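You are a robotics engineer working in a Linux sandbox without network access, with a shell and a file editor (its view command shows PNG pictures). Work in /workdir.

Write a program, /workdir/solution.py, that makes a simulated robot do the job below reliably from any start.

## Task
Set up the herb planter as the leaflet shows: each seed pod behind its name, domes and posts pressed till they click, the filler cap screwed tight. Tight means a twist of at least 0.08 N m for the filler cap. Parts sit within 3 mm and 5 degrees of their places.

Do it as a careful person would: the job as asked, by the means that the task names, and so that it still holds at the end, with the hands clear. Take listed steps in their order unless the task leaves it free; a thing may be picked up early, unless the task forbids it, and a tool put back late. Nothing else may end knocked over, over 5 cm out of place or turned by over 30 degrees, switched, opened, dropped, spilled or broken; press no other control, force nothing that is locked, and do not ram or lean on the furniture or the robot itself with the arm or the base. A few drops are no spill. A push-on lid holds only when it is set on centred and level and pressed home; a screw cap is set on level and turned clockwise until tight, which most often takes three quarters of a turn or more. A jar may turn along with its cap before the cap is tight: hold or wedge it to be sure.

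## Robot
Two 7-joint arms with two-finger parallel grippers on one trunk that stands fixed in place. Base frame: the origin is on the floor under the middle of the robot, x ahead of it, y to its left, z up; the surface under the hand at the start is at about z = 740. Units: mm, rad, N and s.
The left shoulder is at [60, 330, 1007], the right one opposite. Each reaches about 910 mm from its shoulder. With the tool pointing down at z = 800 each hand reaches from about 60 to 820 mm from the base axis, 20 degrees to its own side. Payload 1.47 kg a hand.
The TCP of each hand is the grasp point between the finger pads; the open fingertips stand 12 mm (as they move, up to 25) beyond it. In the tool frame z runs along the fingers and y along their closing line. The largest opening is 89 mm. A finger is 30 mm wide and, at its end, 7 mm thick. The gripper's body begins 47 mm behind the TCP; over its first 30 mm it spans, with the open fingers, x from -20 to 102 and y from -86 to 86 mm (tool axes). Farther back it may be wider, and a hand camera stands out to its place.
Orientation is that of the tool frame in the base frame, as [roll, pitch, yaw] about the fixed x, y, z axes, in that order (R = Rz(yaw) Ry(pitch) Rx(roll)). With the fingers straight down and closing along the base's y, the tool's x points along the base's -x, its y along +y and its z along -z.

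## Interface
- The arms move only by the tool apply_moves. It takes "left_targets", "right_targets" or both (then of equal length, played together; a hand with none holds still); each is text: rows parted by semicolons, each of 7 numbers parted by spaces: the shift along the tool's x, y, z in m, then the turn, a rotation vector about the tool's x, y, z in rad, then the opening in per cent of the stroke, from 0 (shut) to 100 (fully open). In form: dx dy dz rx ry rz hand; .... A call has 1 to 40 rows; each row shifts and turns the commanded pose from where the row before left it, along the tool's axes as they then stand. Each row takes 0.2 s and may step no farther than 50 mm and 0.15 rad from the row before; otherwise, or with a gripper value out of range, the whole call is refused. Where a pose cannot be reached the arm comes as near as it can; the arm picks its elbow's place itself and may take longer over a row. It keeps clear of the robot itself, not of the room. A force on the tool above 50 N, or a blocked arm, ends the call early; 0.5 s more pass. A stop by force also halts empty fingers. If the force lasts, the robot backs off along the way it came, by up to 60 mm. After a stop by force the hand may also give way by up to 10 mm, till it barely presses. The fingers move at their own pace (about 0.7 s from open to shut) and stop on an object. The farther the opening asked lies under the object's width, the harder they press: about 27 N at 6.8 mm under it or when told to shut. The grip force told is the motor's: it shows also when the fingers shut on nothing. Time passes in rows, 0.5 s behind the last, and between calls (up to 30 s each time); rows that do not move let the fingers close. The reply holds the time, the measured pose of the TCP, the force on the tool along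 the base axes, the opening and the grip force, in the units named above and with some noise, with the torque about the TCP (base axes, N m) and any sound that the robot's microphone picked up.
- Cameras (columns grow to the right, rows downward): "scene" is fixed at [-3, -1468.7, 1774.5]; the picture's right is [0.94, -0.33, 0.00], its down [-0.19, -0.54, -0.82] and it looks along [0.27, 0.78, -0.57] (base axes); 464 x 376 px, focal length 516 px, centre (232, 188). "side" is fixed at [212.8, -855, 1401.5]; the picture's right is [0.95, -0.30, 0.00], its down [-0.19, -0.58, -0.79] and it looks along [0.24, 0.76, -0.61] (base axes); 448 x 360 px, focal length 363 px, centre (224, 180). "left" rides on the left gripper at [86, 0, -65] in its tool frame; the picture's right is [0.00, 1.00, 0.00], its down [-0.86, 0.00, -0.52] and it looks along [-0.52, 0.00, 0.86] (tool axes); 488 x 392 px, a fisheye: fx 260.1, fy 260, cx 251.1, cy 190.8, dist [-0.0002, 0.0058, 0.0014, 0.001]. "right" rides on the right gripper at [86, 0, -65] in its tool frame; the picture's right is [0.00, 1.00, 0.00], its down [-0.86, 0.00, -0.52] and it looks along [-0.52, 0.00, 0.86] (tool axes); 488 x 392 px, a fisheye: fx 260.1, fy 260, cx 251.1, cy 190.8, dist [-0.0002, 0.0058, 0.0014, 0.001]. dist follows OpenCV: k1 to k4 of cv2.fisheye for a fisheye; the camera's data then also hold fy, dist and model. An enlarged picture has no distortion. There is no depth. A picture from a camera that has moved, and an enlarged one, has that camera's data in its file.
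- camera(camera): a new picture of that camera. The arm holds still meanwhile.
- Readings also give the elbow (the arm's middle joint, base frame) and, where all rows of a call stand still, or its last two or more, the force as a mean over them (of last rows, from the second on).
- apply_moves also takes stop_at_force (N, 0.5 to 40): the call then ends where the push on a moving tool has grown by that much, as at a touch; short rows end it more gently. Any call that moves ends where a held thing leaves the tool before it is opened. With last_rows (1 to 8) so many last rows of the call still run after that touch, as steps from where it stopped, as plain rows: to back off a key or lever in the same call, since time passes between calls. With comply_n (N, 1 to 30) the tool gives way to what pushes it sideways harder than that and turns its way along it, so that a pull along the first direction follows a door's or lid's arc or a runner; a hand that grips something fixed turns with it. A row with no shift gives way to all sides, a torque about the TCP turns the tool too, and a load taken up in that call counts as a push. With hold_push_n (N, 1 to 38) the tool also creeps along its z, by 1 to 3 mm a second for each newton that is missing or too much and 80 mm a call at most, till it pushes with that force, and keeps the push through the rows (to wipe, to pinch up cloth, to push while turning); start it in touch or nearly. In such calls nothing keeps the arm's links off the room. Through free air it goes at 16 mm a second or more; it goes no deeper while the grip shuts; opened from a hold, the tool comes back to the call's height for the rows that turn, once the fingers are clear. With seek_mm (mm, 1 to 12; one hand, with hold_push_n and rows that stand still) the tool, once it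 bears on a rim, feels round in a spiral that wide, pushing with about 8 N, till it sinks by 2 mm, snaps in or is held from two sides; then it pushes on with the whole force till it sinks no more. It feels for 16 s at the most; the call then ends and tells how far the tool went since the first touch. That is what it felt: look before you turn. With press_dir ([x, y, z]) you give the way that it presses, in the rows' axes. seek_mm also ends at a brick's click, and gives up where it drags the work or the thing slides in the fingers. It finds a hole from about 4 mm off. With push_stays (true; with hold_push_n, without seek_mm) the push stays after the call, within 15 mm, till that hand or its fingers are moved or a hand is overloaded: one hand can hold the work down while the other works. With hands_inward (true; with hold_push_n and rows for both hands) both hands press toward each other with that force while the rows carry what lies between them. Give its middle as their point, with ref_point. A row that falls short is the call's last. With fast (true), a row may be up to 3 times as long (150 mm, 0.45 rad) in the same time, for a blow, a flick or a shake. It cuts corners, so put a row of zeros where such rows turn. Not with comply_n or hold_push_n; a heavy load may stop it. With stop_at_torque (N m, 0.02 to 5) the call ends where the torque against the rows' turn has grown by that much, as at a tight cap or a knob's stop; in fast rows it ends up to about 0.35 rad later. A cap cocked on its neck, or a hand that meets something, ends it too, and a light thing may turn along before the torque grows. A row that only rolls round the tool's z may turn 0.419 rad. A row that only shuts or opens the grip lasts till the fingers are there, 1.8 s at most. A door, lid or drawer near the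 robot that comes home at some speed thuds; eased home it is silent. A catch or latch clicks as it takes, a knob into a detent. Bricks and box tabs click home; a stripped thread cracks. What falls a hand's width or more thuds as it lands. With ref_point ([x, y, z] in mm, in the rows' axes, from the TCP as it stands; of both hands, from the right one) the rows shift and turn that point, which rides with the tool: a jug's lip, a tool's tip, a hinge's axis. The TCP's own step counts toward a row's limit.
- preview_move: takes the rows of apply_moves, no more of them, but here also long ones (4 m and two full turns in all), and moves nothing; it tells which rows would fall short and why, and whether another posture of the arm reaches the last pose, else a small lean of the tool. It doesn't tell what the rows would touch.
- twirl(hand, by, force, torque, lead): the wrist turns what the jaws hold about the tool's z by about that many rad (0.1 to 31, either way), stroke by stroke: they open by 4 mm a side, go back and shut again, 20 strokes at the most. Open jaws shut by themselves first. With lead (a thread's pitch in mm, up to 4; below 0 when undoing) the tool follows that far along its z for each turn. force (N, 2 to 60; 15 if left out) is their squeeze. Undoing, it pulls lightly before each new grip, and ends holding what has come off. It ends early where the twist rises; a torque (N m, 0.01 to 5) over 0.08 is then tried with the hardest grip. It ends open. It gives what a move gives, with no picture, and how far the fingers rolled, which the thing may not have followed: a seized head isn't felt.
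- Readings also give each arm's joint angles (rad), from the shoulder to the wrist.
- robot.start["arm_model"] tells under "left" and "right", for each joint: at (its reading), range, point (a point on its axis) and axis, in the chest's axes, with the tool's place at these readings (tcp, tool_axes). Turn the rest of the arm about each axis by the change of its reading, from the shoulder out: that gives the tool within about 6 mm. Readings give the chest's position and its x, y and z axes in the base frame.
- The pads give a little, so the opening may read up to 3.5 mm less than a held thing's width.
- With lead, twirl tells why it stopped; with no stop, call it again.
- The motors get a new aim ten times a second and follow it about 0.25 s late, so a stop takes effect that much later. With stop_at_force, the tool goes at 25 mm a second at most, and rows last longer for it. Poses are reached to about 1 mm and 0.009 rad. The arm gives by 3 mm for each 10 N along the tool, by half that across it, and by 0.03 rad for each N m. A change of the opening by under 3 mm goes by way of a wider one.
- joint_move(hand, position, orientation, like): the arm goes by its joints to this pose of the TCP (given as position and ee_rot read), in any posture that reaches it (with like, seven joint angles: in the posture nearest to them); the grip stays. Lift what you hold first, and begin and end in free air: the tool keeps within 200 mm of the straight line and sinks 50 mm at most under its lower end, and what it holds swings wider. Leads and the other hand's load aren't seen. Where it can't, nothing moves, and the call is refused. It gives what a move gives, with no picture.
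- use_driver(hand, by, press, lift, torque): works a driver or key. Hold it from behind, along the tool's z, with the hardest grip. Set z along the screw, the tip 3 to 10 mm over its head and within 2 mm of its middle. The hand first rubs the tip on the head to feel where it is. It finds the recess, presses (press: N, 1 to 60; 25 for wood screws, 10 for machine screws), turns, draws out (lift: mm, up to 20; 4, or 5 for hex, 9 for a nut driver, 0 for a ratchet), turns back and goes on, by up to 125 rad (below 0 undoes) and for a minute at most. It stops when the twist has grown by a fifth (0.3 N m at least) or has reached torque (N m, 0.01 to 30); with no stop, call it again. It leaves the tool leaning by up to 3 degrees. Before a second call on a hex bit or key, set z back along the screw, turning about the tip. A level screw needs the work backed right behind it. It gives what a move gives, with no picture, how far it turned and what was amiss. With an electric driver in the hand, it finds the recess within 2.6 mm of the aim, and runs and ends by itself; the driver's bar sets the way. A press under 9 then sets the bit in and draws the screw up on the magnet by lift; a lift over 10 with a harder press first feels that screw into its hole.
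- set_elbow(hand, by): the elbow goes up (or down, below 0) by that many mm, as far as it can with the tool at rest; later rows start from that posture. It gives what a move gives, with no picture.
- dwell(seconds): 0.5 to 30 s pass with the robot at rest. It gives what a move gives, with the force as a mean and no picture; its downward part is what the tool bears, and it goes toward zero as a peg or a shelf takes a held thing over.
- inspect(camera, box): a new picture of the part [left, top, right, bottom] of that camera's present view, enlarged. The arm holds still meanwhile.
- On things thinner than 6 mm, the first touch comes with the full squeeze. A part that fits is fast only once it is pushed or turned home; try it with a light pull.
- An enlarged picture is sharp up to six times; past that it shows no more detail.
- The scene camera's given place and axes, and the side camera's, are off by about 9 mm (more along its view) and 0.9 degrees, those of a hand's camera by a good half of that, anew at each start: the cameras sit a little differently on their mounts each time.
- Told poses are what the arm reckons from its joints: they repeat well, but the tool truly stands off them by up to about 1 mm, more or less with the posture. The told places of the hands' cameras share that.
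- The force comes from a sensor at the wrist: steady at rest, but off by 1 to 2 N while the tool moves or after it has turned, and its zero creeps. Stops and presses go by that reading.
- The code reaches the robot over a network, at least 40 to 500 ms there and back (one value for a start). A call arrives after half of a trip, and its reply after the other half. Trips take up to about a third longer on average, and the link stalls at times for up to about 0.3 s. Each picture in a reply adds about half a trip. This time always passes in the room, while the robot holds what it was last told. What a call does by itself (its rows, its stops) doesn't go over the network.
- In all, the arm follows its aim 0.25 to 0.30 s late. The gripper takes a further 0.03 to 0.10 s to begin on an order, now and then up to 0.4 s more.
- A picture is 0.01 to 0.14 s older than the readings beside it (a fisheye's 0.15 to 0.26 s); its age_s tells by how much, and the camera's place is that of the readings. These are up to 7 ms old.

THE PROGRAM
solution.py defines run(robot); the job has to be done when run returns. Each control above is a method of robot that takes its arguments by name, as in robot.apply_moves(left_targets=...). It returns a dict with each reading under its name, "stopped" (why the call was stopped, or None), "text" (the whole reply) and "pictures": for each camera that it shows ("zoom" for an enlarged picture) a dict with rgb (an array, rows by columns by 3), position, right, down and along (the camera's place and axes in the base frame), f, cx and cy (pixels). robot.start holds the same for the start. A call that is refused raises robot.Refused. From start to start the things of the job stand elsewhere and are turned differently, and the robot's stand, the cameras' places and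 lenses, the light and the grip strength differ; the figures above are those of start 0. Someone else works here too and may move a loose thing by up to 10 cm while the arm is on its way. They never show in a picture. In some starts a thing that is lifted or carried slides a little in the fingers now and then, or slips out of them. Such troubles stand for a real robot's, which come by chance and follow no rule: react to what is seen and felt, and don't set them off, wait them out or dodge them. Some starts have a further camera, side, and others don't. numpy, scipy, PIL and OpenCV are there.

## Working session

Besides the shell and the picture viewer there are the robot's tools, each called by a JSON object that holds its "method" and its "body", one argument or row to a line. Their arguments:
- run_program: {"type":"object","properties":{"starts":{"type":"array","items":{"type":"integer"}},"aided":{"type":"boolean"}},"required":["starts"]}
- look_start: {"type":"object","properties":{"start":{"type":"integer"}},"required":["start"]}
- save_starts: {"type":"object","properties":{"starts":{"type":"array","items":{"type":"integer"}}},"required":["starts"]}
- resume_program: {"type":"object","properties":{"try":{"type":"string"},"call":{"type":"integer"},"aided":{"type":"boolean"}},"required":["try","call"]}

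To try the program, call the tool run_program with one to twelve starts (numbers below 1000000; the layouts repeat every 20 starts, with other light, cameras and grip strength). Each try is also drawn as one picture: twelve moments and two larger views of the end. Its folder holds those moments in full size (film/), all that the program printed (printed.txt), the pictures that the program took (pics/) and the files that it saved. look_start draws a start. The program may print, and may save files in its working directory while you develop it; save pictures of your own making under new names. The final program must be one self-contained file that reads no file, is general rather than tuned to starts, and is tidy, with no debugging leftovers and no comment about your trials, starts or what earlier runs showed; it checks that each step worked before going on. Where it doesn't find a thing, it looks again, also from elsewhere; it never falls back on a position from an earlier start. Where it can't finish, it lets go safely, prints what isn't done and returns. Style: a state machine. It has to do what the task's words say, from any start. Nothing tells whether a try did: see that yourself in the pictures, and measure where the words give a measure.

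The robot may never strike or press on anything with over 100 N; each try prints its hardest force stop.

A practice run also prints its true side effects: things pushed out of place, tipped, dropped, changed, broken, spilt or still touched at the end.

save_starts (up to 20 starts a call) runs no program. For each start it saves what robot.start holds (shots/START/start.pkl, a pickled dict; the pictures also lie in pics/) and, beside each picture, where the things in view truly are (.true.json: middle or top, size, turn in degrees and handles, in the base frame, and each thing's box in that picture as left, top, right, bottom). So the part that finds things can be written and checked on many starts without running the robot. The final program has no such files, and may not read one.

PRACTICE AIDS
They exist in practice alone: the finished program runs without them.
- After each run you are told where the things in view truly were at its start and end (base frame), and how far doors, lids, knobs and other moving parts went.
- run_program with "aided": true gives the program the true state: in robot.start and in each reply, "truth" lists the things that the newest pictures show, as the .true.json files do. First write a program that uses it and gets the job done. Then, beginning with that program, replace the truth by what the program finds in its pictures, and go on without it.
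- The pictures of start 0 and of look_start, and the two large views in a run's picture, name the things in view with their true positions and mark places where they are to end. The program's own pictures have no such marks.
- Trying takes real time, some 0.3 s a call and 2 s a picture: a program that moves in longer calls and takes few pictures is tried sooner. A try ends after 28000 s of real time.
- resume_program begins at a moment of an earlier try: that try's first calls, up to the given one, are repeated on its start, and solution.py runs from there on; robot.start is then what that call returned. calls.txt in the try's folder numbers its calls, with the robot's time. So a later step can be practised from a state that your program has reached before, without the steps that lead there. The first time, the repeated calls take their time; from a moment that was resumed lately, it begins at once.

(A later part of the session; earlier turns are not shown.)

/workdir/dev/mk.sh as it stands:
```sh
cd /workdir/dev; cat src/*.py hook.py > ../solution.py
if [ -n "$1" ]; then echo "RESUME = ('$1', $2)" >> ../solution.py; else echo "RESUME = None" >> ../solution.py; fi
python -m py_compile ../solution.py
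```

```bash
cd /workdir; cat dev/src/f_job.py
```

```text
# ---------------------------------------------------------------- the state machine

CAP_TORQUE, CAP_LEAD = 0.13, 2.5
PATIENCE = 8        # setbacks that one part may have


class Planter:
    """Each state is a method that returns the next one, or raises Trouble."""

    def __init__(self, robot):
        self.arms = [Arm(robot, side) for side in HANDS]
        self.random = np.random.default_rng(0)
        self.scene = self.planner = self.plan = None
        self.jobs, self.views = [], []
        self.turn = 0.0
        self.setbacks = 0

    def run(self):
        state = self.calibrate
        while state:
            try:
                state = state()
            except (Trouble, ValueError) as trouble:
                print(f"{state.__name__}{f' ({self.plan.job.name})' if self.plan else ''}: {trouble}")
                self.setbacks += 1
                state = self.recover if self.setbacks <= PATIENCE else self.give_up

    # ---- moving and looking

    def other(self, arm):
        return next(other for other in self.arms if other is not arm)

    def obstacles(self, arm):
        other = self.other(arm)
        return surface_points((self.scene.things() if self.scene else []) + (other.things() if other.load else []))

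    def go(self, arm, goal, exactly=True):
        """Sends a hand to a pose. The other one gets out of its way, unless it holds a part."""
        other = self.other(arm)
        if not other.load:
            other.park(self.obstacles(other))
        if arm.twisted:
            arm.park(self.obstacles(arm))
        if not arm.travel(goal, self.obstacles(arm)) and exactly:
            raise Trouble("the arm did not get there")

    def raised(self, arm, goal):
        """The pose, lifted as far as it must be for the hand to be well clear."""
        points = self.obstacles(arm)
        while arm.clearance(arm.within_reach(goal), STROKE, points, arm.load) < 25 and goal[2, 3] < 1180:
            goal = shifted(goal, Z * 15)
        return goal

    def look(self, arm, point, yaw, elevation, distance, detail=None):
        """A picture toward a point, or an enlarged one of a detail; from a different side after each setback."""
        yaw += 0.25 * math.sin(2.4 * self.setbacks)
        arm.opening = STROKE
        goal = arm.aimed(np.asarray(point, float), arm.sign * yaw, math.radians(elevation), distance)
        self.go(arm, self.raised(arm, goal), exactly=False)
        return arm.view(detail)

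    def look_aside(self, arm, tank):
        """Pictures of the table on a hand's side of the tank."""
        return [self.look(arm, (x, tank[1, 3] + arm.sign * 330, 770), yaw, 85, 380) for x, yaw in ((640, 3.14), (420, 1.57))]

    def look_round(self, spot, shape):
        """Enlarged pictures of a spot from all sides."""
        arm = max(self.arms, key=lambda arm: arm.sign * spot[1])
        detail = spot + (1.4 * shape.radius + 12) * BALL
        return [self.look(arm, spot, yaw, 52, 220 + shape.radius, detail) for yaw in (0.4, 1.9, 3.4, 4.8)]

    def look_on(self):
        """Pictures that the free hand takes of the tank while the other holds a part."""
        arm = self.other(self.plan.arm)
        point = place(self.scene.tank.pose, (TROUGH_X, arm.sign * 120, 0.5 * self.plan.job.kind.seat + 40))
        return [self.look(arm, point, yaw, 48, 330) for yaw in (4.4, 5.4)]

    def look_at_ends(self):
        """Enlarged pictures that the free hand takes of both ends of the long part that the other holds over its seat."""
        arm, kind, views = self.other(self.plan.arm), self.plan.job.kind, []
        reach = self.plan.part.shape.high[1] - 10
        near, far = place(self.scene.tank.pose, [(TROUGH_X, side * arm.sign * reach, kind.seat + kind.entry + 8) for side in (1, -1)])
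        for yaw, elevation in ((4.9, 40), (5.7, 35)):
            views += [self.look(arm, near + 0.15 * (far - near), yaw, elevation, 300, near + 50 * BALL), arm.view(far + 50 * BALL)]
        return views

    def hand_for_seat(self, height):
        """The hand's pose that holds the part at a height above its seat."""
        return shifted(self.planner.seat(self.plan.job, self.turn), Z * height) @ inverse(self.plan.arm.load.pose)

    def height(self):
        """How far the held part is above its seat."""
        return self.plan.arm.pose[2, 3] - self.hand_for_seat(0)[2, 3]

    def due(self):
        """The jobs of the present step, which may be done in any order."""
        return [job for job in self.jobs if job.kind is self.jobs[0].kind]

    def tick_off(self, job, part):
        job.part = part
        self.scene.seated.append(part)
        self.jobs.remove(job)
        self.plan, self.setbacks = None, 0

    # ---- states: taking stock

    def calibrate(self):
        """Finds the tank, and from several sides of it how each hand's camera is mounted."""
        first = self.arms[self.setbacks % 2]
        view = self.look(first, (520, first.sign * 60, 770), 0.3, 63, 430)
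        fits = [fit_outline([view], TANK, guess, resting(TANK, guess, 14, 10.0))
                for guess in itertools.islice(candidates([view], TANK, first.table, ()), 3)]
        if max((fit.quality for fit in fits), default=0) < 0.3:
            raise Trouble("the tank is not in view")
        tank, self.views = max(fits, key=lambda fit: fit.quality).pose, []
        for arm in (first, self.other(first)):
            views = [self.look(arm, place(tank, (0, arm.sign * 60, 50)), yaw, elevation, 330)
                     for yaw, elevation in ((0.35, 55), (1.57, 80), (3.14, 80), (4.71, 70))]
            mount, tank, quality = calibrate(views, arm.mount, tank)
            if quality < 0.8:
                raise Trouble("the pictures of the tank do not agree")
            arm.mount, arm.table = mount, tank[2, 3]
            self.views += views + self.look_aside(arm, tank)
        scene = Scene(tank, self.views)
        self.jobs = list_jobs(scene.read_tags(self.views))
        self.scene, self.planner = scene, Planner(scene, self.arms)
        for name, shape, count in scene.missing():
            scene.search(self.views, name, shape, count)
        return self.hunt

    def scan(self):
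        """Takes new pictures of the whole table with both hands, and drops from the list what has gone."""
        scene, self.views, self.plan = self.scene, [], None
        for arm in sorted(self.arms, key=lambda arm: abs(arm.pose[1, 3])):
            self.views += [self.look(arm, place(scene.tank.pose, (x, arm.sign * 80, 30)), yaw, 80, 380)
                           for x, yaw in ((-80, 1.2), (80, 3.14))] + self.look_aside(arm, scene.tank.pose)
        scene.locate_tank(self.views)
        scene.review(self.views)
        for name, shape, count in scene.missing():
            if shape in (LEAFLET, STAND, POST):
                scene.search(self.views, name, shape, count)
            elif shape in (DECK, BAR):
                scene.search(self.views, name, shape, count, least=0.5)
        return self.hunt

    def hunt(self):
        """Looks closely at the spots where missing parts may have got to."""
        scene = self.scene
        for name, shape, count in scene.missing():
            if shape in (LEAFLET, STAND):
                continue
            released = [job.part.middle for job in self.due() if job.name == name and job.part]
            for spot in itertools.chain(released, itertools.islice(scene.sightings(self.views, shape), count + 3)):
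                guesses = [seat for seat in map(self.planner.seat, self.due()) if np.hypot(*(seat[:2, 3] - spot[:2])) < 30]
                if thing := scene.identify(self.look_round(spot, shape), name, shape, spot, guesses):
                    scene.loose.append(thing)
                    count -= 1
                    if not count:
                        break
        for job in self.due():
            for part in scene.named(job.name):
                if job in self.jobs and job.fastened == job.kind.fastens and self.planner.is_seated(job, part):
                    scene.loose.remove(part)
                    self.tick_off(job, Thing(part.name, part.shape, self.planner.level(job, part)))
        return self.choose

    def choose(self):
        """Picks the part, the hand and the grip that suit best. A part that lies on the planter goes first."""
        if not self.jobs:
            return self.finish
        jobs = {job.name: job for job in reversed(self.due())}
        parts = [(job, part) for job in jobs.values() for part in self.scene.named(job.name)]
        if not parts:
            raise Trouble("not found: " + ", ".join(jobs))
        plans = [plan for job, part in parts for plan in self.planner.takings(self.planner.under(self.due(), part) or job, part)]
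        if max((plan.merit for plan in plans), default=-np.inf) < -90 + 15 * self.setbacks:
            plans += [plan for job, part in parts for plan in self.planner.drags(job, part) if plan.merit > -np.inf]
        if not plans:
            raise Trouble("no hand can take: " + ", ".join(jobs))
        self.plan = max(plans, key=lambda plan: plan.merit + self.setbacks * self.random.normal()
                        + 60 * (plan.part.corners[:, 2].min() > self.scene.table + 15))
        return self.find

    # ---- states: one part

    def find(self):
        """Hovers over the part and measures where it is."""
        plan, goal = self.plan, self.plan.part.pose @ self.plan.grip
        spare, _ = elbow_room(plan.arm, goal, plan.width, surface_points(self.scene.things(plan.part)))
        plan.arm.opening = plan.width + spare
        self.go(plan.arm, withdrawn(goal, HOVER))
        guide = self.scene.holder(plan.part) or plan.part
        fit = self.scene.fit([plan.arm.view(guide.middle + (guide.shape.radius + 6) * BALL)], guide,
                             resting(guide.shape, guide.pose, 6, 0.3))
        if fit.quality < 0.45:
            raise Trouble("it is not where it was")
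        self.scene.move(guide, fit.pose)
        return self.pick if plan.drag is None else self.drag

    def pick(self):
        """Lowers the fingers round the part, shuts them and lifts it."""
        plan, arm, part = self.plan, self.plan.arm, self.plan.part
        goal = part.pose @ plan.grip
        above = withdrawn(goal, np.clip(part.corners[:, 2].max() - lowest_tip(goal, plan.width) + 4, 12, 55))
        arm.ease(above, 8)
        arm.settle(above)
        arm.ease(goal)
        self.close_on(arm, part, plan.width)
        self.scene.loose.remove(part)
        if plan.job.kind.fastens and self.planner.under([plan.job], part):
            self.turn = heading(part.pose) - heading(self.scene.tank.pose)
            return self.press if plan.job.kind.clicks else self.screw
        if stopped := arm.slide(shifted(arm.aim, Z * HOVER), 17):
            raise Trouble(stopped)
        return self.carry

    @staticmethod
    def close_on(arm, part, width):
        arm.grip(0)
        if not arm.holds(width):
            raise Trouble(f"the fingers shut to {arm.width:.0f} mm")
        arm.load = Thing(part.name, part.shape, inverse(arm.pose) @ part.pose)
        arm.load.pose[1, 3] -= arm.load.middle[1]

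    def carry(self):
        """Takes the part to just over its seat, unless it must change hands or places first."""
        plan, arm = self.plan, self.plan.arm
        if plan.next_grip is not None and not plan.aside:
            return self.offer
        turns, merits = self.planner.seatings(plan.job, plan.part, arm, inverse(arm.load.pose))
        if plan.aside or merits.max() == -np.inf:
            return self.set_aside
        swings = [arm.swing(arm.pose, self.planner.seat(plan.job, turn) @ inverse(arm.load.pose)) for turn in turns]
        self.turn = turns[np.argmax(merits - 0.7 * np.abs(swings))]
        self.go(arm, self.hand_for_seat(plan.job.kind.entry + 28))
        return self.align if plan.part.shape.round else self.watch

    def align(self):
        """Measures a small part, and what takes it, with the camera of the hand that holds it."""
        arm, job = self.plan.arm, self.plan.job
        arm.measure_load()
        mouth = place(self.planner.seat(job), Z * job.kind.entry)
        self.scene.follow([arm.view(mouth + 45 * BALL)], self.planner.base(job), [arm.held])
        return self.approach

    def watch(self):
        """A long part hides the tank from the hand that holds it, so the other hand measures both."""
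        arm = self.plan.arm
        arm.measure_load()
        views, tank = self.look_at_ends(), self.scene.tank
        body, part = arm.things()
        guide = Thing("guide", SEATED_POSTS if part.shape is BAR else TANK, tank.pose)
        seen = []
        for thing, other in ((guide, part), (part, guide)):
            across, along, up = thing.pose[:3, :3].T
            freedoms = [Freedom(across, 4, 3.0), Freedom(along, 7, 6.0), Freedom(up, 4, 3.0),
                        Freedom(up, 0.015, 0.01, thing.middle), Freedom(across, 0.04 * (thing is part), 0.02, thing.middle)]
            seen.append(fit_outline(views, thing.shape, thing.pose, freedoms, (body, other), play=0.45))
        if min(fit.quality for fit in seen) < 0.45:
            raise Trouble("the other hand cannot make it out")
        arm.load.pose = inverse(arm.pose) @ tank.pose @ inverse(seen[0].pose) @ seen[1].pose
        return self.approach

    def approach(self):
        kind = self.plan.job.kind
        self.plan.arm.settle(self.hand_for_seat(kind.entry + 3), 10)
        return self.screw if kind is CAP_KIND else self.press if kind.clicks else self.lower

    def lower(self):
        arm = self.plan.arm
        drop = drop_height(self.plan.job.kind, inverse(arm.load.pose))
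        stopped = arm.slide(self.hand_for_seat(drop or -2.5), 3, rest=1, stop_at_force=5)
        if not arm.holds(self.plan.width):
            raise Trouble(stopped)
        if self.height() > drop + 3:
            raise Trouble("it caught on the way down")
        return self.release

    def press(self):
        arm = self.plan.arm
        arm.heard = ""
        for depth, force in ((10, 25), (14, 38)):
            stopped = arm.slide(self.hand_for_seat(-depth), 1.5, rest=1, stop_at_force=force)
            if "snap" in arm.heard or "click" in arm.heard:
                self.plan.job.fastened = True
                return self.release
            if not arm.holds(self.plan.width):
                raise Trouble(stopped)
            if self.height() > 4:
                raise Trouble("it caught on the way down")
        raise Trouble("it did not click")

    def screw(self):
        """Sets the cap on the neck, grips it squarely if it has slid, and turns it tight."""
        arm, job = self.plan.arm, self.plan.job
        arm.slide(self.hand_for_seat(-2), 1.5, rest=1, stop_at_force=4)
        if self.height() > 8 or not arm.holds(job.kind.width):
            raise Trouble("it caught on the neck")
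        grip = inverse(arm.load.pose)
        square = grip_pose(job.kind, hand_yaw(grip), 0)
        if np.abs(place(grip, 30 * BALL) - place(square, 30 * BALL)).max() > 1.8:
            cap, arm.load = arm.held, None
            arm.grip(job.kind.width + 10)
            arm.ease(cap.pose @ square, 2)
            self.close_on(arm, cap, job.kind.width)
            arm.slide(self.hand_for_seat(-2), 1.5, rest=1, stop_at_force=4)
        for _ in range(3):
            stopped = arm.call("twirl", hand=arm.side, by=20, force=15, torque=CAP_TORQUE, lead=CAP_LEAD)
            arm.track()
            if stopped and "torque asked" in stopped:
                if self.height() < 3:
                    job.fastened = True
                    return self.release
                break
        arm.call("twirl", hand=arm.side, by=-16, force=25, lead=-CAP_LEAD)
        raise Trouble("it does not get tight")

    def release(self):
        arm, job = self.plan.arm, self.plan.job
        arm.grip(self.plan.width + 10)
        job.part, arm.load = Thing(job.name, arm.load.shape, self.planner.seat(job)), None
        arm.slide(shifted(arm.aim, Z * HOVER), 17, rest=2)
        return self.check

    def check(self):
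        """Looks whether the part sits in its place."""
        job, part = self.plan.job, self.plan.job.part
        freedoms = [Freedom(X, 2, 1.0), Freedom(Y, 2, 1.0), Freedom(Z, 8, 5.0)]
        if not part.shape.round:
            freedoms += [Freedom(Z, 0, 0.01, part.middle), Freedom(part.pose[:3, 0], 0.04, 0.03, part.middle)]
        fit = self.scene.fit([self.plan.arm.view(part.middle + (part.shape.radius + 5) * BALL)], part, freedoms)
        seen = Thing(part.name, part.shape, fit.pose)
        if fit.quality < 0.4 or not self.planner.is_seated(job, seen):
            raise Trouble("it is not seen to sit in its place")
        if part.shape is DECK:
            part.pose = self.planner.level(job, seen)
        self.tick_off(job, part)
        return self.choose

    # ---- states: a part that does not stand upright, or is out of the right hand's reach

    def offer(self):
        """Holds the part out to the other hand."""
        arm = self.plan.arm
        self.go(arm, self.raised(arm, self.planner.offered(arm, self.plan.grip) @ self.plan.grip))
        arm.measure_load()
        return self.take_over

    def take_over(self):
        """The other hand takes the part by its top."""
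        plan, giver, taker = self.plan, self.plan.arm, self.other(self.plan.arm)
        width, (body, part) = plan.job.kind.width, giver.things()
        taker.opening = width + SPARE
        self.go(taker, part.pose @ shifted(plan.next_grip, Z * HOVER))
        view = taker.view(part.middle + (part.shape.radius + 5) * BALL)
        fit = fit_outline([view], part.shape, part.pose, [Freedom(axis, 3, 1.5) for axis in (X, Y, Z)], [body])
        if fit.quality < 0.35:
            raise Trouble("the other hand cannot make it out")
        part.pose = fit.pose
        taker.settle(part.pose @ shifted(plan.next_grip, Z * 50))
        taker.ease(part.pose @ plan.next_grip)
        self.close_on(taker, part, width)
        giver.load, part.pose = None, np.eye(4)
        self.plan = Plan(0.0, plan.job, taker, part, plan.next_grip, width)
        giver.grip(plan.width + 10)
        giver.slide(giver.aim @ frame(-Z * HOVER), 17)
        return self.carry

    def put_down(self):
        arm = self.plan.arm
        goal = self.planner.free_pose(self.plan, self.views) @ inverse(arm.load.pose)
        self.go(arm, shifted(goal, Z * HOVER))
        arm.slide(shifted(goal, -Z), 4, rest=1, stop_at_force=4)
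        arm.grip(self.plan.width + 10)
        arm.load = None
        arm.slide(shifted(arm.aim, Z * HOVER), 17)

    def set_aside(self):
        """Puts the part on a free spot, to be taken anew."""
        self.put_down()
        return self.start_over()

    def drag(self):
        """Presses the shut fingers lightly on the part and draws it into the open."""
        plan, arm = self.plan, self.plan.arm
        goal = plan.part.pose @ plan.grip
        arm.grip(0)
        arm.settle(shifted(goal, Z * 8), 10)
        arm.slide(shifted(goal, -Z * 4), 1.5, rest=1, stop_at_force=3)
        pressed = shifted(arm.aim, -Z * 2.5)
        arm.follow([pressed, *arm.line(pressed, shifted(pressed, plan.drag), 4), shifted(pressed, plan.drag + Z * 6)],
                   stop_at_force=22)
        arm.slide(shifted(arm.aim, Z * HOVER), 17)
        self.scene.loose.remove(plan.part)
        return self.start_over()

    def start_over(self):
        self.setbacks += 1
        return self.scan if self.setbacks <= PATIENCE else self.give_up

    # ---- states: setbacks and the end

    def back_off(self):
        """Takes the hands a little way back from the work; a hand that holds nothing opens first."""
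        for arm in self.arms:
            arm.call("dwell", seconds=1.0)
            arm.track()
            if arm.load and not arm.holds(self.plan.width):
                arm.load = None
        for arm in sorted(self.arms, key=lambda arm: bool(arm.load)) if self.plan else ():
            if arm.load:
                arm.slide(arm.within_reach(shifted(arm.aim, Z * 45)), 10, stop_at_force=15)
            elif not arm.parked:
                arm.grip(max(arm.width + 8, self.plan.width + 10))
                arm.slide(arm.within_reach(arm.aim @ frame(-Z * HOVER)), 10, stop_at_force=15)

    def recover(self):
        """Goes on with the part that is still held, or else from a new look at the table."""
        self.back_off()
        if not (self.plan and self.plan.arm.load):
            if self.plan and self.plan.part in self.scene.loose:
                self.scene.loose.remove(self.plan.part)
            self.plan = None
            return self.scan if self.scene else self.calibrate
        if self.setbacks % 4 == 0:
            self.plan.aside = True
        elif self.plan.next_grip is None and not self.plan.aside:
            self.scene.locate_tank(self.look_on(), self.plan.arm.things())
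        return self.carry

    def give_up(self):
        """Lets go of what is held, takes the hands away and tells what is left to do."""
        for step in (self.back_off, lambda: self.plan and self.plan.arm.load and self.put_down(), self.park):
            with suppress(Trouble, ValueError):
                step()
        print("Not done:", ", ".join(job.name for job in self.jobs) or "everything")
        return None

    def park(self):
        for arm in sorted(self.arms, key=lambda arm: bool(arm.load)):
            arm.park(self.obstacles(arm))

    def finish(self):
        self.park()
        print("The planter is set up.")
        return None


def run(robot):
    Planter(robot).run()
```

```bash
cd /workdir/dev; cat t13.py replay.py ed1.py; ls ../runs | tail -40
```

```text
# plans for the parts that the hunts found
from ds import *
import time
want=[a.split(':') for a in sys.argv[1:]]
for run,k,*shift in want:
    for h in hunts(run):
        for c in h['close']:
            if c['k']!=int(k): continue
            R=Fake(run); arms=[Arm(R,s) for s in HANDS]; sc,vs=scene(c); name=c['name']; pose=c['found']
            if shift: name=shift[0]; pose=eval(shift[1])
            sc.loose=[t for t in sc.loose if not(shift and t.name==name and name!='post')]
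            part=Thing(name,SHN[name],pose); sc.loose.append(part); pl=Planner(sc,arms)
            jobs=list_jobs(HERBS)
            for j in jobs: j.part=Thing(j.name,SHN[j.name],pl.seat(j))
            job=[j for j in jobs if j.name==name][0]
            t=time.time(); P=pl.takings(job,part); D=[p for p in pl.drags(job,part) if p.merit>-np.inf] if max([p.merit for p in P],default=-99)<-40 else []
            print(run,k,name,part.middle.round(),'%.0fs'%(time.time()-t))
            kinds={}
            for p in P+D:
                key=(p.arm.side,'drag' if p.drag is not None else 'aside' if p.aside else 'over' if p.next_grip is not None else 'direct')
                if key not in kinds or p.merit>kinds[key].merit: kinds[key]=p
            print('   ',*['%s %s %.0f %s;'%(*k,p.merit,'' if p.drag is None else p.drag.round()) for k,p in kinds.items()])
from tools import *
import types,os
class End(Exception): pass
def rundir(key): return sorted(glob.glob(f'/workdir/runs/*{key}*'))[-1] if not os.path.isdir(f'/workdir/runs/{key}') else f'/workdir/runs/{key}'
class Fake:
    class Refused(Exception): pass
    def __init__(s,key,upto=None):
        s.dir=rundir(key); s.log=pickle.load(open(s.dir+'/log.pkl','rb')); s.start=s.log[0][2]; s.k=0; s.upto=upto or len(s.log)-1
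    def __getattr__(s,name):
        def f(**k):
            if s.k>=s.upto: raise End()
            s.k+=1; n,a,r=s.log[s.k]
            if n!=name: print('MISMATCH at',s.k,n,name); raise End()
            if isinstance(r,str): raise s.Refused(r)
            return r
        return f
def module(key,current=False):
    if current: return main
    src=open(rundir(key)+'/solution.py').read().split('class _Rec')[0]
    m=types.ModuleType('sol'); sys.modules['sol']=m; exec(compile(src,rundir(key)+'/solution.py','exec'),m.__dict__); return m
def replay(key,upto=None,current=False,patch=None):
    m=module(key,current); R=Fake(key,upto); fits=[]; views=[]
    fo=m.fit_outline
    def spy(V,shape,guess,fr,blockers=(),**kw):
        f=fo(V,shape,guess,fr,blockers,**kw); fits.append(dict(k=R.k,views=V,shape=shape,guess=guess,fr=fr,fit=f,blockers=[m.Thing(b.name,b.shape,b.pose.copy()) for b in blockers],who=[sys._getframe(d).f_code.co_name for d in (1,2,3)])); return f
    m.fit_outline=spy; vw=m.Arm.view
    def spyv(self,*a,**k):
        v=vw(self,*a,**k); v.k=R.k; views.append(v); return v
    m.Arm.view=spyv
    P=m.Planter(R)
    if patch: patch(m,R,P)
    try: P.run()
    except End: pass
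    m.fit_outline=fo; m.Arm.view=vw
    return m,R,P,fits,views
def shapename(m,sh):
    for n,v in m.__dict__.items():
        if v is sh: return n
    for n,v in m.PODS.items():
        if v is sh: return n
    return '?'
def showfit(m,F,scale=2,crop=True,view=0):
    v=F['views'][view]; f=F['fit']; sh=F['shape']
    im=cv2.resize(v.lens['rgb'],None,fx=scale,fy=scale,interpolation=cv2.INTER_CUBIC); im=np.uint8(255*(im/255.)**.7)
    e=m.Edges(v,sh.edges(place(inverse(f.pose),v.eye),3/v.focal[0]),f.pose,3,F['blockers'])
    if len(e.points)>=8:
        o,w=e.nearest(1.5)
        for p,oo,ww in zip(e.pixels,o,w): cv2.circle(im,tuple(np.int32((p+.5)*scale*4-2)),4,(0,255,0) if ww>.25 and abs(oo)<1 else (255,0,255),-1,cv2.LINE_AA,2)
        if crop:
            lo=np.maximum(np.int32((e.pixels.min(0)-20)*scale),0); hi=np.int32((e.pixels.max(0)+20)*scale); im=im[lo[1]:hi[1],lo[0]:hi[0]].copy()
    cv2.putText(im,'%d %s %.2f'%(F['k'],who(F),f.quality),(3,14),0,.45,(255,255,0),1,cv2.LINE_AA)
    return im
def who(F): return F['who'][0] if F['who'][0] not in('fit','<genexpr>') else F['who'][1]
def delta(F):
    f=F['fit']; g=F['guess']; c=F['shape'].middle
    return 'd',(place(f.pose,c)-place(g,c)).round(1),'r',(1000*(g[:3,:3]@turn_between(g,f.pose))).round(0)
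def listfits(m,fits,k0=0,k1=1e9,names=None):
    for i,F in enumerate(fits):
        if k0<=F['k']<=k1 and (not names or who(F) in names): f=F['fit']; print('k',F['k'],who(F),shapename(m,F['shape']),'q %.2f n %d'%(f.quality,f.count),*delta(F))
def cached(key,upto=None):
    import io,contextlib
    fn=rundir(key)+'/fits.pkl'; m=module(key)
    if os.path.exists(fn):
        d=pickle.load(open(fn,'rb'))
        for F in d: F['shape']=getattr(m,F['sn']) if F['sn'] not in m.PODS else m.PODS[F['sn']]
        return m,d
    with contextlib.redirect_stdout(io.StringIO()): m,R,P,fits,views=replay(key)
    for F in fits: F['sn']=shapename(m,F['shape'])
    pickle.dump(fits,open(fn,'wb')); return m,fits
def sub(f,a,b,n=1):
    s=open('src/'+f).read(); assert s.count(a)>=1,(f,a); assert n!=1 or s.count(a)==1,(f,a,s.count(a)); open('src/'+f,'w').write(s.replace(a,b))
002_start1
003_start0
004_start0
005_start0
006_start0
007_start0
007_start14
007_start18
007_start4
007_start5
007_start9
008_start0
009_start0
010_start0
011_start0
012_start0
013_start0
013_start1
013_start2
013_start3
013_start6
013_start7
014_start6
015_start6
016_start1
016_start10
016_start11
016_start2
016_start7
016_start8
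017_start20
017_start21
017_start22
017_start23
017_start24
017_start25
017_start26
017_start27
```

```bash
cd /workdir; sh dev/mk.sh; tail -2 solution.py
```

```text
        pickle.dump(rec.log, open('log.pkl', 'wb'))
RESUME = None
```

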